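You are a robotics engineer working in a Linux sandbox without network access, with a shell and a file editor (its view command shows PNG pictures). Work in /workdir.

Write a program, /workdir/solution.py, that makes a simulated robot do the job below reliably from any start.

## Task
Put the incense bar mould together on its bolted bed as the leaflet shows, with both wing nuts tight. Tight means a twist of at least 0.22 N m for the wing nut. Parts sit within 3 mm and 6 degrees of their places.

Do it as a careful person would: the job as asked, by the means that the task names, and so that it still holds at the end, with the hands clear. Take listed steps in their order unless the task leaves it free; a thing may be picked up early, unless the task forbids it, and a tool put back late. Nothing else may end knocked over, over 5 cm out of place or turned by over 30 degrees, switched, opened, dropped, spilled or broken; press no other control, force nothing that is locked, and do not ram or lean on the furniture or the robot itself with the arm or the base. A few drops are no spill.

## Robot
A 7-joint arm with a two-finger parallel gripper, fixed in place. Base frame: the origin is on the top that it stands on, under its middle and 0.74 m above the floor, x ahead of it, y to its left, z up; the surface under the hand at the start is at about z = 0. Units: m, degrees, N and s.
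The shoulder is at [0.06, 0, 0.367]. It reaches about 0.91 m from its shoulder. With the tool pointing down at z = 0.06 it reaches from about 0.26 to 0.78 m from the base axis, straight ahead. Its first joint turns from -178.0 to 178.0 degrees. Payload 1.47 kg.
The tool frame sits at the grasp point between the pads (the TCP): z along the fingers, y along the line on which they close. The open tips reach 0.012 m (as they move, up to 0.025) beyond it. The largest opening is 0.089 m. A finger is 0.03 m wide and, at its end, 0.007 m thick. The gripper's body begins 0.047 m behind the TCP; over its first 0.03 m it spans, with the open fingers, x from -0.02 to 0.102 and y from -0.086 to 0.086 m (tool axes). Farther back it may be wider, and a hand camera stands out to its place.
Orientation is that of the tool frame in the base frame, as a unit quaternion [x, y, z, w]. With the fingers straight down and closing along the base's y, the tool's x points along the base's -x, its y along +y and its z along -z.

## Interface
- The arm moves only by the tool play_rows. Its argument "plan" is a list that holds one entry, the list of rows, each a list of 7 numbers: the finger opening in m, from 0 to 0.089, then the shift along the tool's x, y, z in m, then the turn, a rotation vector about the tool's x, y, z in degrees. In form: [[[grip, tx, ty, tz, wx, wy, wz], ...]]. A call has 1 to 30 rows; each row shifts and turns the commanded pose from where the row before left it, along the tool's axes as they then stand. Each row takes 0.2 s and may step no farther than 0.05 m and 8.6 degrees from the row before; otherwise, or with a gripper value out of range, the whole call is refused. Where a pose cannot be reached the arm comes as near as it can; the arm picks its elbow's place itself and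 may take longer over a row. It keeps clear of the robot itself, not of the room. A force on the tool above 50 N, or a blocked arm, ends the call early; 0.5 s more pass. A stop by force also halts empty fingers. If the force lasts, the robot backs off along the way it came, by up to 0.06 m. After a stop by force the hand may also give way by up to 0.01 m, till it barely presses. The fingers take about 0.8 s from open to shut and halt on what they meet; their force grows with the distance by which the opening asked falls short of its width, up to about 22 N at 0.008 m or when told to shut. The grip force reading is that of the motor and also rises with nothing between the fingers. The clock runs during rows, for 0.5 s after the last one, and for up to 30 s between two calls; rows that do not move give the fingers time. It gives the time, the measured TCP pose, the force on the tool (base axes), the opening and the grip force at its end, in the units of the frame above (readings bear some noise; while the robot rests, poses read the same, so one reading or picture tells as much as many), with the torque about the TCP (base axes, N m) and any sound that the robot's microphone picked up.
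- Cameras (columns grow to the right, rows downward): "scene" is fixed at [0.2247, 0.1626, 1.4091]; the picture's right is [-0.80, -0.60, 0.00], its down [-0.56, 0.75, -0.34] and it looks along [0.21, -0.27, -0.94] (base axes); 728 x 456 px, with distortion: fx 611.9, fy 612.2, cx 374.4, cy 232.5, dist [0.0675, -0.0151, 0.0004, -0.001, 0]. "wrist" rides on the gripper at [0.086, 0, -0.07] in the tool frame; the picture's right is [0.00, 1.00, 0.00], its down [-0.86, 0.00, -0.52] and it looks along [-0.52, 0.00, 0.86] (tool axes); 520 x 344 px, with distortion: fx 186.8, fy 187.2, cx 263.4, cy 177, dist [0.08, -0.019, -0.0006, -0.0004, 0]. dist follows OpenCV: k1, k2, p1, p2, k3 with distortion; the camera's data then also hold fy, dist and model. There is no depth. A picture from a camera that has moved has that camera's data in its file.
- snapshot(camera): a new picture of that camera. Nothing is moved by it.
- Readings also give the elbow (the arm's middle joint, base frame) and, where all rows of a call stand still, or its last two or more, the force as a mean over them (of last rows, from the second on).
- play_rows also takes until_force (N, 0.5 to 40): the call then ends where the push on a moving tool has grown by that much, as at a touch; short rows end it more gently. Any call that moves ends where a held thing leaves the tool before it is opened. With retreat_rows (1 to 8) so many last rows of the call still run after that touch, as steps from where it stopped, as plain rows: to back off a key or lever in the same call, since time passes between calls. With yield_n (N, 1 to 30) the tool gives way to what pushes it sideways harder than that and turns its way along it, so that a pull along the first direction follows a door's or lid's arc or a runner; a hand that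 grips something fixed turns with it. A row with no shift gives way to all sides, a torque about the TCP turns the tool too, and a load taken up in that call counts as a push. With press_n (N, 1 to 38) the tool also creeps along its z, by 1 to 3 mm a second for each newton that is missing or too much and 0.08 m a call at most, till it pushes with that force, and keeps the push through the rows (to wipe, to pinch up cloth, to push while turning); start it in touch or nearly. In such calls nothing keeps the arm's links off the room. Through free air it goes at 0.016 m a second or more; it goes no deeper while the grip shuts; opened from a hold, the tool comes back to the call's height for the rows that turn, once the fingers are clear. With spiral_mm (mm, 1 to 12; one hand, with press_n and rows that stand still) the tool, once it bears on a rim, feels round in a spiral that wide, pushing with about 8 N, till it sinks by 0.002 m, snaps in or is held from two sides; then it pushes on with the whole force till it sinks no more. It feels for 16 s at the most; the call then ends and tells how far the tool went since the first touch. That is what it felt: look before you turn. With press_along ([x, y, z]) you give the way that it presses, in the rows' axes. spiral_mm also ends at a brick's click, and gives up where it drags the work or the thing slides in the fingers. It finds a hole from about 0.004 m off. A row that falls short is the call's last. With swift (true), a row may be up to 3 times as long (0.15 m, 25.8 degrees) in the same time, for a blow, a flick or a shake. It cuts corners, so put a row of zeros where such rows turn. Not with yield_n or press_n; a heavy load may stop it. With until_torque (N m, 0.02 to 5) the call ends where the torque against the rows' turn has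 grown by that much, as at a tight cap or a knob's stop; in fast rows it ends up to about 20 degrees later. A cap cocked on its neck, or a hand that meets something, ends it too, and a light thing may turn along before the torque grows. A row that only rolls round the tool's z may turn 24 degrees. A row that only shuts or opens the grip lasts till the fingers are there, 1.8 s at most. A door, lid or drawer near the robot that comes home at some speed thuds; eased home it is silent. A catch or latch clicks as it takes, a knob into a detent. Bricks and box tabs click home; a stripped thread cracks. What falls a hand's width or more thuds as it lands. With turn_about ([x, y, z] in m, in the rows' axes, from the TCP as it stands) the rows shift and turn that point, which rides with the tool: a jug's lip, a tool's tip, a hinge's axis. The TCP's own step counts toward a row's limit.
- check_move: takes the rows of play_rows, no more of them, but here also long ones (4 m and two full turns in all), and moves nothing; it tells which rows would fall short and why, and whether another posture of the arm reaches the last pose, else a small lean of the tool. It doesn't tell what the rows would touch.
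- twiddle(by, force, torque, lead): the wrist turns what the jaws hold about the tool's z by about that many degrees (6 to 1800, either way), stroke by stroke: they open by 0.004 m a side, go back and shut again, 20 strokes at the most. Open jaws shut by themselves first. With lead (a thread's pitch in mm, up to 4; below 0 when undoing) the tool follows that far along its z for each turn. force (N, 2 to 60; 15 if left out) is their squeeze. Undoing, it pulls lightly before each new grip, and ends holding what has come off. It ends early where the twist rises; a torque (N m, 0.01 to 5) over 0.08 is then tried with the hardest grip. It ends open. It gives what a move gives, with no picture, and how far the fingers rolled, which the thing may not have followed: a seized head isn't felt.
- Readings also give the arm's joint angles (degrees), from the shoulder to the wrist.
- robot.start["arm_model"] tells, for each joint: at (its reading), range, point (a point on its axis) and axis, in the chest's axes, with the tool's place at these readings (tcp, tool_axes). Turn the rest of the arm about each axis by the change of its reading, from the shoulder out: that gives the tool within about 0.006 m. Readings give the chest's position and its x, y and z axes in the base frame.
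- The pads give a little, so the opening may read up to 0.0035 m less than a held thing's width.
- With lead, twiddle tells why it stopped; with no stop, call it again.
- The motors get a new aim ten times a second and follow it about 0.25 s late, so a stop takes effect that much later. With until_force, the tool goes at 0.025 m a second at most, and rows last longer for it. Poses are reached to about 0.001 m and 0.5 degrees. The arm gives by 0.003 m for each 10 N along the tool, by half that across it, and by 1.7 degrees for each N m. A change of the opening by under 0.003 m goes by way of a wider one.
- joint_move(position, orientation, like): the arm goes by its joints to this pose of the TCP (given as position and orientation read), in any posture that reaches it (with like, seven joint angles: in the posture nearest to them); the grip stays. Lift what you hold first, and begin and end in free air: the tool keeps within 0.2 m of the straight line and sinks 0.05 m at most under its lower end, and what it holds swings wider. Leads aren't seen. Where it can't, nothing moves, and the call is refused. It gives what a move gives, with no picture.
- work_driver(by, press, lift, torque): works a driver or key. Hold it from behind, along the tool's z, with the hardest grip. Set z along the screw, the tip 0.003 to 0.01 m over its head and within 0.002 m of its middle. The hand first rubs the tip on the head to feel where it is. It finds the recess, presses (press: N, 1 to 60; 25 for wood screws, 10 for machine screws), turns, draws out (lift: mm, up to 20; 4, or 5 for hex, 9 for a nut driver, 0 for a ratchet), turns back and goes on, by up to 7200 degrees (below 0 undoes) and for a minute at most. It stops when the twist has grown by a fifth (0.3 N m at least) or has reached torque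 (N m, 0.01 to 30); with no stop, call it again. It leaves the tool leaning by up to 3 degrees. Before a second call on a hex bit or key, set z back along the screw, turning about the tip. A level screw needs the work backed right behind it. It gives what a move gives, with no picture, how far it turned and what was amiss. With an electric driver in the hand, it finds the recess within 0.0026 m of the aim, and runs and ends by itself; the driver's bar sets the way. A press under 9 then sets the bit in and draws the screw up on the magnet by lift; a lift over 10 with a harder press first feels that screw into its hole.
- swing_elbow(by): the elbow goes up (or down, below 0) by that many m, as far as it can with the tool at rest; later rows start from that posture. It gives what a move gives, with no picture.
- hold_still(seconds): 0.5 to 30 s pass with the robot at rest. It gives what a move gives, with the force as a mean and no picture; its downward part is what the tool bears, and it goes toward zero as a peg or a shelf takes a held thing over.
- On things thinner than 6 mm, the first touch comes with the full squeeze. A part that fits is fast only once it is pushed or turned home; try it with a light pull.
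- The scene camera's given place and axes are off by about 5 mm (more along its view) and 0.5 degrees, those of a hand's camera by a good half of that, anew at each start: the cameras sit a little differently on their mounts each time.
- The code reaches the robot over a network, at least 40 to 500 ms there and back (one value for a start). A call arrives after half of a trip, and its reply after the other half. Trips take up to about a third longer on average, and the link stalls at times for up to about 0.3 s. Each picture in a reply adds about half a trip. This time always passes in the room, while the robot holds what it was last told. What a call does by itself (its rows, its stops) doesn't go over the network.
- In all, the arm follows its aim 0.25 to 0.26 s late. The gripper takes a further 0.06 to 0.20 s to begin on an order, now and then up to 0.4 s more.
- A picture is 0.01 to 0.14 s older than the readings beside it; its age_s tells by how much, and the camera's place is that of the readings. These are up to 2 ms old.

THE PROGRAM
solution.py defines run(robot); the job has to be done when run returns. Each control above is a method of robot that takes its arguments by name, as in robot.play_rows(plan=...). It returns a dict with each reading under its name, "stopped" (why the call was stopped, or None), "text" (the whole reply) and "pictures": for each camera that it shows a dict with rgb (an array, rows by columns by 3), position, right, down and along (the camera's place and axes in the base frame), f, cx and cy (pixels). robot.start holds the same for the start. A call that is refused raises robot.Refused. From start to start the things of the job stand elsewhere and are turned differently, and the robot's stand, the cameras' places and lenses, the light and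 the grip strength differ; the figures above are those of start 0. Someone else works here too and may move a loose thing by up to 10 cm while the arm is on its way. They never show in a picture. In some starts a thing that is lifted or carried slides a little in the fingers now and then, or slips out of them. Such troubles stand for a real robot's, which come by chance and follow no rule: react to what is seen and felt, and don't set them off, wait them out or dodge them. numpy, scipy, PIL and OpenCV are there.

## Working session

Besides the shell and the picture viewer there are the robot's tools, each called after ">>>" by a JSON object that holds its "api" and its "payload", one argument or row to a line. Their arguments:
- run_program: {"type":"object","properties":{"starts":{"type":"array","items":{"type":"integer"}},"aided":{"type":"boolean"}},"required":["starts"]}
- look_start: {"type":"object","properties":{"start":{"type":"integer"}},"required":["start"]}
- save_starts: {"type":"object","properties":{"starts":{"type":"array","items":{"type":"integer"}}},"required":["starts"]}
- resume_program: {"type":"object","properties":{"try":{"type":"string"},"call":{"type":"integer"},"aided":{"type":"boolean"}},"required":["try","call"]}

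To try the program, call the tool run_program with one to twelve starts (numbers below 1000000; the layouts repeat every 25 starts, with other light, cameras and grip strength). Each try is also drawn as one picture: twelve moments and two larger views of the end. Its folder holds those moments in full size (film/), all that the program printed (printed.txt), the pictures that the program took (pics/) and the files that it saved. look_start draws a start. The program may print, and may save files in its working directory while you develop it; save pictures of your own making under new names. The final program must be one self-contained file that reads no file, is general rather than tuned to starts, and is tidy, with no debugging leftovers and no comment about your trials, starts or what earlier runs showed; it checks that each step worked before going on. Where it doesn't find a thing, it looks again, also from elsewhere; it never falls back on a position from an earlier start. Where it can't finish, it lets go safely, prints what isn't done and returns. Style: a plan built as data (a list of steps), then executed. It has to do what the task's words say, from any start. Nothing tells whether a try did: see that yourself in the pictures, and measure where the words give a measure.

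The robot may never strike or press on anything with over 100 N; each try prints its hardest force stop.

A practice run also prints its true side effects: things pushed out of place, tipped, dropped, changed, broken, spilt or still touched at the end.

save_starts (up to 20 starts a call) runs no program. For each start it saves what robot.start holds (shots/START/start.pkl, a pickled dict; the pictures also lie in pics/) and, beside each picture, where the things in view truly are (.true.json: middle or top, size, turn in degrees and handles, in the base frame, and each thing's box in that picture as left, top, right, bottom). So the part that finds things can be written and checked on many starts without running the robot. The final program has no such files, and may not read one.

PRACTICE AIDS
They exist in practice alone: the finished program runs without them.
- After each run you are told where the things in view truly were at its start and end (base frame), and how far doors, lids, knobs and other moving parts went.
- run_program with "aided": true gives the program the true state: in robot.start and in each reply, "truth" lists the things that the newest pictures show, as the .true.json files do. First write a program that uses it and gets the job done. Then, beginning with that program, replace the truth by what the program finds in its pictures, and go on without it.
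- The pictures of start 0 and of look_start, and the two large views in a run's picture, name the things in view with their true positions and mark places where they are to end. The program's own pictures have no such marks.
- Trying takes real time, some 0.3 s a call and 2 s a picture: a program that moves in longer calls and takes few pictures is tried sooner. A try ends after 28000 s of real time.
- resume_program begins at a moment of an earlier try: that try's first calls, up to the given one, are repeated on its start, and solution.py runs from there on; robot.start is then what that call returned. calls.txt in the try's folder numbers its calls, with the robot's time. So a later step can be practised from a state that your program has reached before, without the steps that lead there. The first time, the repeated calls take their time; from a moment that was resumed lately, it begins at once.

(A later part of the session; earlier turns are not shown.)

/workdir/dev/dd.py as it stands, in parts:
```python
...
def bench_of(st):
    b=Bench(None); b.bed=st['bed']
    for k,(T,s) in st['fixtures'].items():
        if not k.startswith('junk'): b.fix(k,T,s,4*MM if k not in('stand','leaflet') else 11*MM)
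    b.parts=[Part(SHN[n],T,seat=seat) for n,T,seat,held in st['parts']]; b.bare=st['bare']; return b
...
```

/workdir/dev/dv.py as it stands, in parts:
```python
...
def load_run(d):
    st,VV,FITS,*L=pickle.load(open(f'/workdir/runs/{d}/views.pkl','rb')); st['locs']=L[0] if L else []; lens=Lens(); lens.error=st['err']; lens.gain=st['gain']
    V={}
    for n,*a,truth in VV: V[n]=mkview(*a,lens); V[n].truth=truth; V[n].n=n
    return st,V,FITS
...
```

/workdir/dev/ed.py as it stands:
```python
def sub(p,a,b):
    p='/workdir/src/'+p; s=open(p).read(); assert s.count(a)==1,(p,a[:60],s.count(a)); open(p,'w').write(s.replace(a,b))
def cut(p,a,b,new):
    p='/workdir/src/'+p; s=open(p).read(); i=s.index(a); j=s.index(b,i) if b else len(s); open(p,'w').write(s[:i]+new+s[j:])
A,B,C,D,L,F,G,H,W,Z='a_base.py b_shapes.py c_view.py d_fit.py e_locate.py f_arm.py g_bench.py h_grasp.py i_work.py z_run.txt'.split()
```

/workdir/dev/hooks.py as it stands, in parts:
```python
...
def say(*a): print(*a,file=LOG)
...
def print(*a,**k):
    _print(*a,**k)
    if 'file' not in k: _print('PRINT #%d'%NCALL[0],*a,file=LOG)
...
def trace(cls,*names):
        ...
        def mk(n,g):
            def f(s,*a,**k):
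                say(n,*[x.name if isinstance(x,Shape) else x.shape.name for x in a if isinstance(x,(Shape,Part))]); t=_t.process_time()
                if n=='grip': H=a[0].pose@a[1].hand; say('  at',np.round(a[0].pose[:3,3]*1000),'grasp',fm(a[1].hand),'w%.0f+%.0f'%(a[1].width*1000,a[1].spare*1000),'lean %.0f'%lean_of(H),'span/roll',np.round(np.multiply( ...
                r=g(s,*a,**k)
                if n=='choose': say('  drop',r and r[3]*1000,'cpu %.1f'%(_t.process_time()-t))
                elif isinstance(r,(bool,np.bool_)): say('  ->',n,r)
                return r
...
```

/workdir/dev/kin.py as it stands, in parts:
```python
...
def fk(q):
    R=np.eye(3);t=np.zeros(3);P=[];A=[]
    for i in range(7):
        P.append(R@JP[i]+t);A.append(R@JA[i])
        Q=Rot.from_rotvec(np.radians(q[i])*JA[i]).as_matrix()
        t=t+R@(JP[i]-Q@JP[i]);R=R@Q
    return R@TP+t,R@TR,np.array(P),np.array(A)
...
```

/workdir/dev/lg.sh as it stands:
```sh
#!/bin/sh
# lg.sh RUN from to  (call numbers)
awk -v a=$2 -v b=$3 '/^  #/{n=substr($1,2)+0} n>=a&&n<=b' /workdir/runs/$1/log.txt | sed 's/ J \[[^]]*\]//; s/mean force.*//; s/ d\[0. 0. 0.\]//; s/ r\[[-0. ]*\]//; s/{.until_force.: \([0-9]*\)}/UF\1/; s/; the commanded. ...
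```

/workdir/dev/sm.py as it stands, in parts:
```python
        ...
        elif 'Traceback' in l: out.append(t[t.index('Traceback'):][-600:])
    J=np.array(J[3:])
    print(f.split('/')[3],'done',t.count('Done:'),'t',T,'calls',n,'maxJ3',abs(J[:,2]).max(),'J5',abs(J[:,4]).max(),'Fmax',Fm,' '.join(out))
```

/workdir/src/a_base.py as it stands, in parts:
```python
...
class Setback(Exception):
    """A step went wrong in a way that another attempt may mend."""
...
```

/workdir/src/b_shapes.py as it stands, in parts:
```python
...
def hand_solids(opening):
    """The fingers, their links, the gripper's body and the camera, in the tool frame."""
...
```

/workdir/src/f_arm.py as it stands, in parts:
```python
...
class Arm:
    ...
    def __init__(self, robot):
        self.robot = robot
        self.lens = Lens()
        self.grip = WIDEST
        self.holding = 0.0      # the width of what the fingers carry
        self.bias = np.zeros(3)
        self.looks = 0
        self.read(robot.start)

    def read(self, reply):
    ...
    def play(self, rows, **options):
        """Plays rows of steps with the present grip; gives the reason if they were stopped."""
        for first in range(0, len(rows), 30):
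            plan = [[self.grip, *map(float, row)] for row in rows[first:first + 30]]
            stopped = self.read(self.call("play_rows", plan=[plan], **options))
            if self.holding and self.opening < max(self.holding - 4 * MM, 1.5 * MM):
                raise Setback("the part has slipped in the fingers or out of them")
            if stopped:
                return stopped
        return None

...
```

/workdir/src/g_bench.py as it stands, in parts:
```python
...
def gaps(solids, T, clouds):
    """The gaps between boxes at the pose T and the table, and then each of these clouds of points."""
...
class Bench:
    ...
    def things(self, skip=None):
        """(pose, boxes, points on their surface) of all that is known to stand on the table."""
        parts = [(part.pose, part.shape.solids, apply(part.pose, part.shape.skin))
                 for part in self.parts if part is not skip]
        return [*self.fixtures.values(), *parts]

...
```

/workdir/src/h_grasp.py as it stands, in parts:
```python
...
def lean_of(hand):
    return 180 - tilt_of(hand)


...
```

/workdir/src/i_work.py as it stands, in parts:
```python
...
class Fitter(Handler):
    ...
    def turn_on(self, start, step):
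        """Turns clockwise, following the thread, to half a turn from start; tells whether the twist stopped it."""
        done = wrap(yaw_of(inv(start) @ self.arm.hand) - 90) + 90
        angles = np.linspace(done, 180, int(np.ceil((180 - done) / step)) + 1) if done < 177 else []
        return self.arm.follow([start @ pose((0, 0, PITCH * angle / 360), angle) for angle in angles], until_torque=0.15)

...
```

```bash
cd /workdir; python dev/sm.py 020
```

```text
020_start10 done 5 t 1474 calls 670 maxJ3 53 J5 98 Fmax (5, 614) rel 
   DROP liner [t18] rel [t0] rel rel 
   DROP end comb [t16] rel 
   DROP wall [t90] rel top [t0] rel 
   DROP wall [t90] rel top [t180] rel rel rel 
   DROP rammer [t0] rel [t0] rel rel rel 
   DROP press bar [t0] rel [t0] rel 
     #627 the fingers missed the wings. [t0] 
     #648 the part has slipped in the fingers or out of them. 
     #649 the part has slipped in the fingers or out of them. 
     #650 the part has slipped in the fingers or out of them. 
     #651 the part has slipped in the fingers or out of them. 
     #652 the part has slipped in the fingers or out of them. 
     #653 the part has slipped in the fingers or out of them. 
     #654 the part has slipped in the fingers or out of them. 
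     #655 the part has slipped in the fingers or out of them. 
     #656 the part has slipped in the fingers or out of them. 
     #657 the part has slipped in the fingers or out of them. 
     #658 the part has slipped in the fingers or out of them. 
     #658 Stopped, since there were too many setbacks. Not done: the wing nuts, tight. 
     #659 the part has slipped in the fingers or out of them. 
     #660 the part has slipped in the fingers or out of them. 
     #661 the part has slipped in the fingers or out of them. 
     #662 the part has slipped in the fingers or out of them. 
     #663 the part has slipped in the fingers or out of them. 
     #664 the part has slipped in the fingers or out of them. 
     #665 the part has slipped in the fingers or out of them. 
     #666 the part has slipped in the fingers or out of them. 
     #667 the part has slipped in the fingers or out of them. 
     #668 the part has slipped in the fingers or out of them. 
     #669 the part has slipped in the fingers or out of them. 
     #670 the part has slipped in the fingers or out of them. 
     #670 The hand could not be drawn clear.
020_start11 done 4 t 3101 calls 1550 maxJ3 53 J5 147 Fmax (9, 661) rel 
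   DROP liner [t0] rel rel rel 
   DROP wall [t90] rel [t90] rel 
   DROP wall [t1] enterF#185 rel [t90] rel rel enterF#274 rel rel rel 
     #291 there is no way to take the wall. [t90] rel rel rel 
     #300 there is no way to take the wall. [t90] rel rel rel 
     #309 there is no way to take the wall. [t90] rel top [t180] rel 
   DROP rammer [t90] rel [t90] rel [t0] rel lowerF#510 lowerF#519 lowerF#529 lowerF#541 rel lowerF#581 lowerF#590 lowerF#598 enterF#603 enterF#607 enterF#615 lowerF#624 
     #625 the rammer does not go in. [t0] lowerF#662 rel lowerF#696 lowerF#704 lowerF#711 lowerF#718 lowerF#727 enterF#731 enterF#735 
     #736 the press bar does not go in. [t0] 
   DROP press bar [t0] lowerF#794 enterF#798 lowerF#804 lowerF#815 lowerF#823 enterF#829 lowerF#839 
     #840 the press bar does not go in. [t0] lowerF#873 lowerF#879 lowerF#888 lowerF#897 lowerF#903 lowerF#910 enterF#915 
     #916 the press bar does not go in. [t0] lowerF#947 lowerF#955 lowerF#964 lowerF#970 lowerF#977 lowerF#984 lowerF#992 
     #993 the press bar does not go in. [t0] lowerF#1025 lowerF#1032 lowerF#1039 lowerF#1049 lowerF#1059 lowerF#1066 enterF#1070 
     #1071 the press bar does not go in. [t0] lowerF#1107 lowerF#1116 lowerF#1124 lowerF#1134 enterF#1139 enterF#1143 enterF#1147 
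     #1148 the press bar does not go in. [t0] lowerF#1180 lowerF#1190 lowerF#1198 lowerF#1206 lowerF#1213 enterF#1218 enterF#1223 
     #1224 the press bar does not go in. [t0] lowerF#1258 lowerF#1265 lowerF#1271 lowerF#1277 lowerF#1288 lowerF#1296 enterF#1302 
     #1303 the press bar does not go in. [t0] lowerF#1340 lowerF#1347 lowerF#1358 lowerF#1365 lowerF#1371 enterF#1377 enterF#1381 
     #1382 the press bar does not go in. [t0] lowerF#1416 lowerF#1427 lowerF#1438 lowerF#1449 lowerF#1455 enterF#1460 lowerF#1468 
     #1469 the press bar does not go in. [t0] lowerF#1500 lowerF#1507 lowerF#1514 lowerF#1522 lowerF#1531 enterF#1536 enterF#1542 
     #1543 the press bar does not go in. 
     #1543 Stopped, since there were too many setbacks. Not done: the press bar on the studs; the wing nuts, tight.
020_start13 done 2 t 1154 calls 394 maxJ3 35 J5 111 Fmax (9, 283) rel 
   DROP liner [t7] rel 
   DROP end comb [t8] rel rel lowerF#175 rel rel 
   DROP wall [t107] rel 
   DROP wall [t82] rel top 
     #285 the part has slipped in the fingers or out of them. [t89] rel [t90] rel rel rel 
     #319 there is no way to take the wall. [t106] rel rel rel 
     #328 there is no way to take the wall. [t90] rel rel rel 
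     #337 there is no way to take the wall. [t106] rel rel rel 
     #346 there is no way to take the wall. [t90] rel rel rel 
     #355 there is no way to take the wall. [t106] rel rel rel 
     #364 there is no way to take the wall. [t90] rel rel rel 
     #373 there is no way to take the wall. [t106] rel rel rel 
     #382 there is no way to take the wall. [t90] rel rel rel 
     #391 there is no way to take the wall. 
     #391 Stopped, since there were too many setbacks. Not done: the walls in the slots; the rammers between the walls; 
020_start5 done 5 t 1981 calls 931 maxJ3 118 J5 158 Fmax (6, 856) rel 
   DROP liner [t0] rel rel 
   DROP end comb [t90] rel [t90] rel [t0] rel rel rel 
   DROP wall [t0] rel 
   DROP wall [t2] rel rel 
   DROP rammer [t0] rel rel rel 
   DROP wing nut [t90] rel 
     #566 the hand did not get there (stopped in row 23: the arm was blocked (hand on something outside); the c 
     #568 the hand did not get there (stopped in row 2: the arm was blocked (hand on something outside); the co 
     #570 the hand did not get there (stopped in row 2: the arm was blocked (hand on something outside); the co 
     #572 the hand did not get there (stopped in row 4: the arm was blocked (hand on something outside); the co 
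     #575 the hand did not get there (stopped in row 2: the arm was blocked (forearm on something outside); the [t90] rel [t90] rel [t90] rel [t90] rel [t90] rel [t90] rel [t90] rel 
     #757 the wing nut does not come to stand upright. [t90] rel [t90] rel 
     #810 the part has slipped in the fingers or out of them. [t122] rel [t90] rel 
     #857 the part has slipped in the fingers or out of them. [t0] 
   DROP wing nut [t90] rel 
     #900 the wing nut is not where it was. [t0] 
   DROP wing nut 
     #929 Stopped, since there were too many setbacks. Not done: the wing nuts, tight.
020_start7 done 5 t 1239 calls 603 maxJ3 93 J5 126 Fmax (9, 581) rel 
   DROP liner [t19] rel 
   DROP end comb [t90] rel [t0] rel rel [t0] rel 
   DROP wall [t14] rel 
   DROP wall [t0] rel rel rel 
   DROP rammer [t24] rel enterF#409 rel rel 
   DROP press bar [t27] rel 
     #560 the fingers missed the wings. [t0] 
     #581 the part has slipped in the fingers or out of them. 
     #582 the part has slipped in the fingers or out of them. 
     #583 the part has slipped in the fingers or out of them. 
     #584 the part has slipped in the fingers or out of them. 
     #585 the part has slipped in the fingers or out of them. 
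     #586 the part has slipped in the fingers or out of them. 
     #587 the part has slipped in the fingers or out of them. 
     #588 the part has slipped in the fingers or out of them. 
     #589 the part has slipped in the fingers or out of them. 
     #590 the part has slipped in the fingers or out of them. 
     #591 the part has slipped in the fingers or out of them. 
     #591 Stopped, since there were too many setbacks. Not done: the wing nuts, tight. 
     #592 the part has slipped in the fingers or out of them. 
     #593 the part has slipped in the fingers or out of them. 
     #594 the part has slipped in the fingers or out of them. 
     #595 the part has slipped in the fingers or out of them. 
     #596 the part has slipped in the fingers or out of them. 
     #597 the part has slipped in the fingers or out of them. 
     #598 the part has slipped in the fingers or out of them. 
     #599 the part has slipped in the fingers or out of them. 
     #600 the part has slipped in the fingers or out of them. 
     #601 the part has slipped in the fingers or out of them. 
     #602 the part has slipped in the fingers or out of them. 
     #603 the part has slipped in the fingers or out of them. 
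     #603 The hand could not be drawn clear.
020_start8 done 5 t 1075 calls 576 maxJ3 84 J5 84 Fmax (13, 521) rel 
   DROP liner [t15] rel rel rel rel rel 
   DROP wall [t10] rel 
   DROP wall [t18] rel 
   DROP rammer [t17] rel rel rel 
   DROP press bar [t24] rel 
     #531 the fingers missed the wings. [t0] 
     #554 the part has slipped in the fingers or out of them. 
     #555 the part has slipped in the fingers or out of them. 
     #556 the part has slipped in the fingers or out of them. 
     #557 the part has slipped in the fingers or out of them. 
     #558 the part has slipped in the fingers or out of them. 
     #559 the part has slipped in the fingers or out of them. 
     #560 the part has slipped in the fingers or out of them. 
     #561 the part has slipped in the fingers or out of them. 
     #562 the part has slipped in the fingers or out of them. 
     #563 the part has slipped in the fingers or out of them. 
     #564 the part has slipped in the fingers or out of them. 
     #564 Stopped, since there were too many setbacks. Not done: the wing nuts, tight. 
     #565 the part has slipped in the fingers or out of them. 
     #566 the part has slipped in the fingers or out of them. 
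     #567 the part has slipped in the fingers or out of them. 
     #568 the part has slipped in the fingers or out of them. 
     #569 the part has slipped in the fingers or out of them. 
     #570 the part has slipped in the fingers or out of them. 
     #571 the part has slipped in the fingers or out of them. 
     #572 the part has slipped in the fingers or out of them. 
     #573 the part has slipped in the fingers or out of them. 
     #574 the part has slipped in the fingers or out of them. 
     #575 the part has slipped in the fingers or out of them. 
     #576 the part has slipped in the fingers or out of them. 
     #576 The hand could not be drawn clear.
```

```bash
cd /workdir; dev/lg.sh 020_start8 515 531 | grep -v "^ fit" | cut -c1-150; echo; dev/lg.sh 020_start8 546 555 | grep -v "^ fit"| cut -c1-150
```

```text
 #515 t956 n3 r[0. 0. 4.] p [ 385.3 -213.9 127. ] F [-0.1, -0.1, -0.1] T [-0.03, 0.02, 0.02] w4.1 
 #516 t957 n3 r[0. 0. 4.] p [ 385.3 -213.9 126.9] F [0.5, 0.4, 0.3] T [0.03, 0.01, 0.0] w4.1 
 -> tighten False
 #517 t962 n14 d[-0.3 -0. 0.1] r[ -0. 0.1 152.4] {'until_torque': 0.15} p [ 384.8 -214.3 126.7] F [-0.3, -2.8, -2.9] T [-0.03, -0.06, 0.04] w4.1
 #518 t966 n11 d[-0.3 -0. -0.1] r[ -0.1 -0.1 -180.3] p [ 385.8 -213.5 128.5] F [-0.1, -1.1, -0.2] T [-0.01, -0.02, 0.01] w49.5
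 #519 t967 n2 d[-0.5 -0.8 2. ] p [ 384.4 -214. 125.7] F [-0.2, -0.4, 0.4] T [0.01, 0.02, 0.03] w49.5
 #520 t969 n2 p [ 384.7 -214.1 125.9] F [1.6, -1.1, -0.3] T [-0.02, 0.0, -0.02] w4.5 
 #521 t972 n17 d[ 0.2 0.2 -0.2] r[ 0.2 -0. 180. ] {'until_torque': 0.15} p [ 391.9 -221.4 127.7] F [10.6, -7.4, -1.0] T [-0.26, -0.34, 0.73] w25.2 sto
tighten
 #522 t973 n3 r[0. 0. 4.] p [ 391.4 -217.9 133.6] F [-0.4, 0.9, 0.3] T [-0.01, 0.02, 0.02] w0.1 stopped in row 2: the held thing left the tool
 #523 t974 n3 r[0. 0. 4.] p [ 392.7 -218.6 133.8] F [-0.3, 0.2, 0.7] T [0.06, 0.01, -0.02] w0.1 
 #524 t976 n3 r[0. 0. 4.] p [ 393. -217.6 133.8] F [-0.5, -0.8, 0.4] T [0.01, 0.01, -0.01] w0.1 
 -> tighten False
 #525 t977 n5 d[-5.4 7.1 7.4] r[-1.2 -1. 46.4] {'until_torque': 0.15} p [ 388.6 -216.2 132.1] F [-4.4, 0.1, -0.3] T [-0.02, 0.11, -0.04] w0.1 stopped 
tighten
 #526 t978 n3 r[0. 0. 4.] p [ 391.4 -216.5 133.5] F [-0.2, -0.6, -0.2] T [0.01, 0.03, 0.0] w0.1 
 #527 t979 n3 r[0. 0. 4.] p [ 391.1 -216.8 133.4] F [0.4, -0.5, -0.1] T [0.0, -0.01, 0.0] w0.1 
 #528 t980 n3 r[0. 0. 4.] p [ 391.1 -216.8 133.4] F [-0.3, 0.4, 0.1] T [-0.02, 0.0, -0.03] w0.1 
 -> tighten False
 #529 t982 n4 d[-2.6 6.3 7.1] r[-1.1 -0.2 31.7] {'until_torque': 0.15} p [ 385.3 -214.3 126.5] F [0.5, -0.1, 0.2] T [-0.01, 0.05, 0.01] w0.1
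 #530 t990 n11 d[-0.1 0.4 0.4] r[ 0. 0. -179.9] p [ 384.8 -214.2 126. ] F [-0.2, 0.0, -0.3] T [0.0, 0.01, -0.03] w50.0
 #531 t992 n2 p [ 384.9 -214.3 126.1] F [-0.1, 0.9, 1.0] T [0.1, 0.24, -0.08] w40.8 
PRINT #531 Setback: the fingers missed the wings.
regroup

 #546 t1025 n4 d[-0.1 -1.5 40.1] r[ 0.3 -0. -0.1] p [ 384.5 -213.6 139. ] F [-0.8, -0.2, 0.2] T [-0.03, 0.0, 0.03] w18.3
 #548 t1026 n2 d[ 0.9 -0.3 0. ] r[ 0. -0. 0.5] p [ 385.4 -213.9 138.8] F [0.1, 0.7, -0.4] T [-0.04, -0.04, -0.01] w18.3
 #549 t1028 n2 d[ 0. -0. 0.] r[-0. 0. 0.5] p [ 386.7 -213.7 138.7] F [0.0, 0.6, 0.2] T [0.04, 0.0, 0.01] w18.3
 #550 t1029 n2 d[-1.9 0.7 -0. ] p [ 384.5 -213.7 138.7] F [0.5, -0.3, 0.3] T [0.01, 0.0, -0.01] w18.3
 #551 t1030 n5 d[-0. 0. 12.2] UF5 p [ 384.6 -213.7 127.1] F [0.5, 1.2, 0.6] T [0.03, -0.03, -0.01] w18.3
 #552 t1032 n2 p [ 384.5 -213.9 127.2] F [-0.5, -1.1, 0.8] T [0.04, 0.32, 0.23] w4.8 
 #553 t1033 n6 d[ 0. -0. -5.] UF5 p [ 384.5 -213.9 127.2] F [-0.2, -0.7, 0.6] T [-0.14, -0.25, 0.14] w4.4 stopped in row 3: TOUCH
 #554 t1036 n10 d[ 0.4 -0.1 1.3] r[ -0.1 -0.1 103.9] {'until_torque': 0.15} p [ 388.8 -216.1 131.9] F [-0.1, 0.7, -0.4] T [-0.02, -0.03, 0.01] w0.3 st
PRINT #554 Setback: the part has slipped in the fingers or out of them.
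regroup
 #555 t1038 n4 d[ 0. 0. -40.] UF15 p [ 388.8 -215.4 172.1] F [0.5, 0.0, 0.0] T [-0.01, 0.01, -0.01] w0.3
PRINT #555 Setback: the part has slipped in the fingers or out of them.
regroup
```

```bash
cd /workdir; cat > /tmp/e.py <<'E'
exec(open('/workdir/dev/ed.py').read())
sub(W,'''        angles = np.linspace(done, 180, int(np.ceil((180 - done) / step)) + 1) if done < 177 else []
''','''        angles = np.linspace(done + 7, 180, int(np.ceil((173 - done) / step)) + 1) if done < 173 else []
''')
sub(F,'''                raise Setback("the part has slipped''','''                self.holding = 0.0
                raise Setback("the part has slipped''')
E
python /tmp/e.py
sed -i "s/    _print(\*a,\*\*k)$/    _print(*a,**k) if 'file' in k or 'Stopped' in a[0] or 'Traceback' in a[0] else 0/" dev/hooks.py
python - <<'E'
p='/workdir/dev/hooks.py'; s=open(p).read()
s=s.replace("                say(n,*[x.name","                if n=='relay' and not a[0]: return False\n                say(n,*[x.name")
open(p,'w').write(s)
p='/workdir/dev/sm.py'; s=open(p).read()
s=s.replace("    J=np.array(J[3:])","""    o2=[]; key=lambda x:re.sub(r'#\\d+','',x)
    for x in out:
        if len(o2)>1 and key(x)==key(o2[-1])==key(o2[-2]) or sum(key(y)==key(x) for y in o2)>(2 if '#' in x and 'F#' not in x else 9 if 'F#' in x else 25): continue
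        o2.append(x)
    out=o2; J=np.array(J[3:])""")
open(p,'w').write(s)
E
sed -i 's/ J \\\[\[^]\]\*\\\]\/\/; //' dev/lg.sh; cat > dev/lg.sh <<'E'
#!/bin/sh
# lg.sh RUN from to [J]  (call numbers)
awk -v a=$2 -v b=$3 '/^  #/{n=substr($1,2)+0} n>=a&&n<=b' /workdir/runs/$1/log.txt | { [ -z "$4" ] && sed 's/ J \[[^]]*\]//' || sed 's/ T \[[^]]*\]//'; } | sed 's/mean force.*//; s/ d\[0. 0. 0.\]//; s/ r\[[-0. ]*\]//; s/{.until_force.: \([0-9]*\)}/UF\1/; s/; the commanded.*//; s/the force on the tool changed.*/TOUCH/; s/ play//; s/stops so far: [0-9]*//; s/approached as far as the arm can//; s/  */ /g' | cut -c1-200
E
dev/lg.sh 020_start5 553 580 J | grep -v "^ fit\|^choose\|^ drop\|^PRINT\|^regroup" | cut -c1-190
```

```text
 #553 t1062 n17 d[ 82.9 -61.7 -8.4] r[-17.2 -24.5 80.7] p [ 482.4 -273.5 215.8] F [0.5, 0.4, 0.2] w12.0 J [-91 28 62 117 -28 52 99]
recover wing nut [ 481. -271. 59.] [550, 552, 554] True m0.99 cpu 8 [110. -82. 8.] up [ 0.3 1. -0. ] TRUE-belief [ 1. -0.1 0.6] tilt 90 (belief 91.4)
relay
grip wing nut
 at [ 494. -302. 8.] grasp [ 5.3 17. 24.1] [ 55.5 -75.5 56.9] w41+12 lean 0 span/roll [469. 72.]
 #555 t1075 n6 d[ -18.4 80.6 -114.1] r[-0.3 2.9 0. ] p [ 414.6 -229.6 325.6] F [0.0, 0.1, -0.2] w66.6 J [-143 21 116 126 -20 66 96]
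 #556 t1078 join n1 p [ 394.2 -255.9 330.2] F [0.1, 0.6, -1.2] w66.6 J [-39 -9 1 126 0 63 71]
 #557 t1081 n9 d[ 35.3 -109.6 244.5] r[-0.2 0. 0. ] p [ 486.5 -322.7 85.5] F [-0.2, 0.1, -0.6] w66.6 J [-37 34 0 113 0 33 72]
 #559 t1083 n4 d[ 2.3 -0.6 39.4] r[-0.2 -0.1 0.1] p [ 484.8 -327.2 45.6] F [-0.6, -0.1, 0.8] w66.6 J [-38 40 1 111 -1 29 72]
 #561 t1085 n2 d[-2.2 -0.3 -1. ] p [ 486.5 -323.6 46.3] F [-0.7, 0.2, 0.0] w66.6 J [-38 40 1 111 -1 29 73]
 #562 t1086 n2 d[ 0.9 -0.3 -0. ] p [ 486.4 -324.9 46.4] F [0.8, 0.1, -0.4] w66.6 J [-38 40 1 111 -1 29 73]
 #563 t1088 n7 d[ 0. 0. 20.5] UF5 p [ 486.2 -325.1 25.2] F [-0.5, 0.6, 1.0] w66.6 J [-38 43 1 110 -1 27 73]
 #564 t1090 n2 p [ 486.1 -325.1 25.4] F [0.1, 0.0, 0.0] w40.4 J [-38 43 1 110 -1 27 73] 
 #565 t1091 n4 d[ -0. 0.1 -18. ] UF15 p [ 487. -326. 45.2] F [-0.5, 0.2, -0.2] w40.4 J [-38 40 0 111 -1 29 72]
put_down wing nut
 #566 t1100 n25 d[ 47. -84.3 38.1] r[ 37.4 43.4 -81.3] p [ 599.8 -364.9 68.8] F [0.2, -0.1, -0.1] w40.4 J [-28 63 -13 110 -15 -54 18] the wrist leant on something, up to 32 N stopped in row 
 #567 t1102 n2 p [ 599.8 -364.9 68.8] F [0.0, -0.6, -0.7] w40.4 J [-28 63 -13 110 -15 -54 18] 
put_down wing nut
 #568 t1107 n5 d[ 5.1 -12.3 28.6] r[ 0. 2.1 -2.5] p [ 599.7 -365.8 69.5] F [-0.1, -0.1, -0.3] w40.4 J [-28 63 -13 110 -14 -54 18] the wrist leant on something, up to 49 N hardest press of ba
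 #569 t1108 n2 p [ 599.7 -365.8 69.4] F [0.4, 0.1, 0.4] w40.4 J [-28 63 -13 110 -14 -54 18] 
put_down wing nut
 #570 t1115 n7 d[ 15.1 -24.9 47.9] r[ 0.3 1.9 -2.4] p [ 599.1 -366.5 67.4] F [-0.3, 0.2, -0.1] w40.4 J [-28 63 -13 110 -14 -53 18] the wrist leant on something, up to 52 N hardest press of b
 #571 t1116 n2 p [ 599.1 -366.5 67.4] F [-0.1, 0.6, -1.4] w40.4 J [-28 63 -13 110 -14 -53 18] 
put_down wing nut
 #572 t1121 n9 d[23.5 -4. 56.9] r[ 0.6 2.4 -2.4] p [ 598. -366.3 65.3] F [0.0, 0.2, 0.0] w40.4 J [-28 63 -13 110 -14 -53 18] the wrist leant on something, up to 53 N hardest press of base, t
 #573 t1122 n2 p [ 598. -366.3 65.3] F [-1.1, 0.3, -0.4] w40.4 J [-28 63 -13 110 -14 -53 18] 
put_down wing nut
 #574 t1130 n11 d[-2.5 -5.4 8.1] r[-16.7 3.1 7.8] p [ 607.9 -366.2 65. ] F [-0.4, -0.3, -0.1] w40.4 J [-12 66 -16 107 22 -49 12] the forearm leant on something, up to 27 N hardest press of b
 #575 t1131 n2 d[-6. 1. 1.3] r[-0. 0. -0.1] p [ 608.5 -366.9 67.1] F [-0.2, -0.6, 0.0] w40.4 J [-12 66 -16 107 22 -49 12] the forearm leant on something, up to 55 N hardest press of base, tr
 #576 t1132 n2 p [ 608.5 -367. 67.1] F [0.7, 0.4, -0.2] w40.4 J [-12 66 -16 107 22 -49 12] 
put_down wing nut
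 #577 t1137 n5 d[ -0.3 -17.6 16.4] r[-0. -0.5 -0.2] p [ 632.7 -364.9 59.8] F [-1.0, 0.0, 0.0] w40.4 J [-11 69 -16 101 26 -46 11] the forearm leant on something, up to 15 N hardest press of b
 #578 t1140 n14 d[-23.1 0.1 12.5] UF4 p [ 647.9 -367. 60.8] F [-0.7, 1.2, -0.5] w40.4 J [-11 72 -16 97 26 -46 11] the forearm leant on something, up to 66 N hardest press of base, trunk or a
let_go wing nut
 #579 t1142 n2 p [ 648.4 -366.4 61.5] F [-0.4, 0.1, -0.9] w42.9 J [-11 71 -16 97 25 -46 11] 
 #580 t1143 n2 p [ 646.9 -366.5 59.6] F [0.2, -0.5, -0.2] w52.8 J [-11 71 -16 98 25 -46 11] 
```

```bash
cd /workdir/dev; cat > t29.py <<'E'
from dd import *
from kin import *
st,V,F=load_run('020_start5')
s=[l for l in st['locs'] if l[0]=='wing nut'][0][3]; b=bench_of(s)
for J in ([-28,63,-13,110,-14,-54,18],[-12,66,-16,107,22,-49,12],[-11,69,-16,101,26,-46,11],[-11,72,-16,97,26,-46,11]):
    p,R,P,A=fk(J); H=np.eye(4); H[:3,:3]=R; H[:3,3]=p
    pts=np.vstack([t[2] for t in b.things()])
    w=P[5]; fl=P[6]
    print('tcp',np.round(p*1000),'lean %.0f'%lean_of(H),'wrist',np.round(w*1000),'forearm dir',np.round(-A[4],2),'J6 axis',np.round(A[5],2))
    for k in (0,.05,.1,.15):
        c=w-A[4]*k; d=np.linalg.norm(pts-c,axis=1); q=pts[d.argmin()]-c; print('   ',k,'dist %.0f'%(d.min()*1000),'along J6 %.0f'%(q@A[5]*1000),np.round(pts[d.argmin()]*1000))
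    print('    hand gap',np.round(gaps(hand_solids(.04),H,[pts])*1000))
E
python t29.py
```

```text
tcp [ 601. -365.   70.] lean 59 wrist [ 370. -267.  132.] forearm dir [0.   0.24 0.97] J6 axis [ 0.33  0.92 -0.23]
    0 dist 36 along J6 6 [ 380. -272.   98.]
    0.05 dist 85 along J6 6 [ 380. -272.   98.]
    0.1 dist 135 along J6 6 [ 380. -272.   98.]
    0.15 dist 185 along J6 6 [ 380. -272.   98.]
    hand gap [43. 56.]
tcp [ 615. -365.   73.] lean 62 wrist [ 429. -192.  122.] forearm dir [-0.05  0.28  0.96] J6 axis [ 0.64  0.74 -0.18]
    0 dist 45 along J6 -12 [ 400. -191.   88.]
    0.05 dist 83 along J6 -4 [ 388. -168.   98.]
    0.1 dist 126 along J6 -1 [ 388. -164.   98.]
    0.15 dist 172 along J6 2 [ 388. -160.   98.]
    hand gap [48. 61.]
tcp [ 635. -367.   66.] lean 63 wrist [ 454. -190.  114.] forearm dir [-0.11  0.3   0.95] J6 axis [ 0.67  0.73 -0.15]
    0 dist 60 along J6 -33 [ 400. -191.   88.]
    0.05 dist 88 along J6 -21 [ 400. -175.   88.]
    0.1 dist 124 along J6 -20 [ 388. -160.   98.]
    0.15 dist 167 along J6 -20 [ 388. -160.   98.]
    hand gap [41. 47.]
tcp [ 648. -366.   58.] lean 63 wrist [ 462. -191.  101.] forearm dir [-0.12  0.3   0.95] J6 axis [ 0.66  0.74 -0.15]
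    0 dist 53 along J6 7 [ 461. -191.   48.]
    0.05 dist 83 along J6 -28 [ 400. -175.   88.]
    0.1 dist 116 along J6 -26 [ 388. -160.   98.]
    0.15 dist 156 along J6 -26 [ 388. -160.   98.]
    hand gap [33. 36.]
```

```bash
cd /workdir; awk '/^  #/{n=substr($1,2)+0} n>=580&&n<=930' runs/020_start5/log.txt | grep -A1 -E "^grip|^put_down|^let_go|^recover|PRINT" | grep -E "^  at|^recover|PRINT|^  #" | sed 's/ d\[[^]]*\]//; s/ F \[.*\] w/ w/; s/mean force.*//; s/stops so far.*//; s/ play n[0-9]*//; s/ r\[[^]]*\]//;s/  */ /g; s/recover wing nut .* True//' | cut -c1-140 | head -44
```

```text
 m1.00 cpu 7 [ 264. -145. 9.] up [ 0.3 1. -0.1] TRUE-belief [-0.4 -0.1 -0.1] tilt 90 (belief 93.3)
 at [ 648. -364. 9.] grasp [-4.7 28.9 5.5] [ 89.4 -11.8 -11.8] w11+12 lean 3 span/roll [603. 95.]
 #601 t1197 p [ 462.7 -368. 62.5] w12.1 J [-56 40 10 110 16 32 78] hardest press of base, trunk or arm so far: 66 N 
 #603 t1202 p [ 462.7 -366.5 38.3] w15.6 J [-56 43 10 109 17 29 77] 
 m1.00 cpu 8 [ 80. -152. 8.] up [-0.3 -1. -0.1] TRUE-belief [ 0.6 -0.5 -0.3] tilt 90 (belief 94.9)
 at [ 464. -372. 9.] grasp [ 4.6 -29.2 5.5] [ 15.7 119.3 119.3] w11+12 lean 5 span/roll [457. 98.]
 #626 t1257 p [ 462.3 -367.1 61.7] w12.0 J [-61 40 15 111 10 30 82] hardest press of base, trunk or arm so far: 66 N 
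 #628 t1262 p [ 462.8 -368. 38.4] w14.3 J [-61 44 16 110 9 27 82] 
 m1.00 cpu 9 [ 76. -159. 8.] up [ 0.3 -0.9 -0.1] TRUE-belief [ 0.7 0.1 -0.4] tilt 90 (belief 94.1)
 at [ 460. -378. 9.] grasp [ -4.6 -29.2 5.5] [ 15.7 -119.3 -119.3] w11+12 lean 5 span/roll [456. 97.]
 #652 t1319 p [ 456.7 -373.5 61.5] w12.4 J [-28 42 -13 107 -10 36 111] hardest press of base, trunk or arm so far: 66 N 
 #654 t1324 p [ 457.1 -372.7 39.4] w15.1 J [-28 44 -12 106 -11 34 112] 
 m0.99 cpu 9 [ 82. -153. 8.] up [-0.3 -1. -0. ] TRUE-belief [ 0.8 -0.2 0.1] tilt 90 (belief 92.6)
 at [ 466. -372. 9.] grasp [ 4.6 -29.2 5.5] [ 15.7 119.3 119.3] w11+12 lean 3 span/roll [468. 98.]
 #680 t1384 p [ 463.1 -368. 61.7] w11.9 J [-62 41 16 110 9 30 83] hardest press of base, trunk or arm so far: 66 N 
 #682 t1389 p [ 464. -366.1 40.3] w14.3 J [-61 44 15 110 9 28 82] 
 m0.99 cpu 8 [ 82. -153. 8.] up [-0.3 -1. -0.1] TRUE-belief [ 0.4 -0.3 0.2] tilt 90 (belief 93.3)
 at [ 466. -372. 8.] grasp [ 4.6 -29.2 5.5] [ 15.7 119.3 119.3] w11+12 lean 4 span/roll [465. 99.]
 #706 t1446 p [ 461.7 -366.5 61.3] w12.0 J [-62 41 17 111 9 30 84] hardest press of base, trunk or arm so far: 66 N 
 #708 t1451 p [ 462.4 -366.4 38.3] w15.8 J [-61 44 16 110 9 27 83] 
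 m1.00 cpu 9 [ 79. -153. 8.] up [ 0.3 1. -0.1] TRUE-belief [-0.8 0.2 0.2] tilt 90 (belief 93.6)
 at [ 463. -373. 9.] grasp [-4.7 28.9 5.5] [ 89.4 -11.8 -11.8] w11+12 lean 4 span/roll [462. 99.]
 #729 t1505 p [ 463.1 -368.5 60.1] w11.9 J [-61 41 15 110 10 30 82] hardest press of base, trunk or arm so far: 66 N 
 #731 t1509 p [ 465.2 -369.6 38.1] w14.5 J [-62 44 16 109 9 28 82] 
 m1.00 cpu 8 [ 83. -155. 8.] up [-0.3 -1. -0. ] TRUE-belief [ 1. -0.6 -0. ] tilt 90 (belief 92.5)
 at [ 467. -374. 8.] grasp [ 4.6 -29.2 5.5] [ 15.7 119.3 119.3] w11+12 lean 3 span/roll [470. 96.]
 #753 t1563 p [ 463.6 -365.9 62.7] w12.1 J [-60 40 14 111 11 30 82] hardest press of base, trunk or arm so far: 66 N 
 #755 t1568 p [ 463.4 -366.3 38.8] w15.6 J [-59 43 14 110 12 27 81] 
PRINT #757 Setback: the wing nut does not come to stand upright.
 m1.00 cpu 9 [ 81. -152. 8.] up [ 0.3 1. -0. ] TRUE-belief [-0.5 -0.2 -0.1] tilt 90 (belief 92.6)
 at [ 465. -372. 9.] grasp [-4.7 28.9 5.5] [ 89.4 -11.8 -11.8] w11+12 lean 3 span/roll [468. 100.]
 #782 t1631 p [ 463.1 -368.6 60.3] w12.0 J [-60 41 15 110 10 30 82] hardest press of base, trunk or arm so far: 66 N 
 #784 t1636 p [ 464.3 -368.1 38.4] w14.2 J [-61 44 16 109 8 28 83] 
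 m1.00 cpu 9 [ 78. -157. 8.] up [-0.3 1. -0.1] TRUE-belief [-0.3 0.2 -0.1] tilt 90 (belief 94.9)
 at [ 462. -377. 9.] grasp [ 4.7 28.9 5.5] [89.4 11.8 11.8] w11+12 lean 5 span/roll [455. 97.]
 #810 t1697 p [ 456.1 -372.3 60. ] w0.0 J [-28 42 -11 107 -12 36 113] hardest press of base, trunk or arm so far: 66 N 
PRINT #810 Setback: the part has slipped in the fingers or out of them.
 m0.89 cpu 9 [ 73. -148. 13.] up [ 0. 0.8 -0.5] TRUE-belief [-0.5 0.7 -0.3] tilt 122 (belief 121.8)
 at [ 457. -368. 13.] grasp [ 0. 25. 14.2] [ 46.7 46.7 -80.9] w41+12 lean 2 span/roll [443. 4.]
 #832 t1758 p [ 404.5 -367.6 56.3] w41.0 J [-43 53 -2 84 -6 73 -11] hardest press of base, trunk or arm so far: 66 N 
 #834 t1762 p [ 402.9 -365.6 36.4] w43.9 J [-43 55 -2 84 -6 71 -10] 
 m0.99 cpu 8 [ 31. -150. 8.] up [-0.3 -1. -0. ] TRUE-belief [ 0.4 -0.1 -0.8] tilt 90 (belief 92.8)
 at [ 415. -370. 9.] grasp [ -5.3 -17.2 23.6] [-79.3 -58.6 -83.3] w41+12 lean 0 span/roll [424. 162.]
PRINT #857 Setback: the part has slipped in the fingers or out of them.
```

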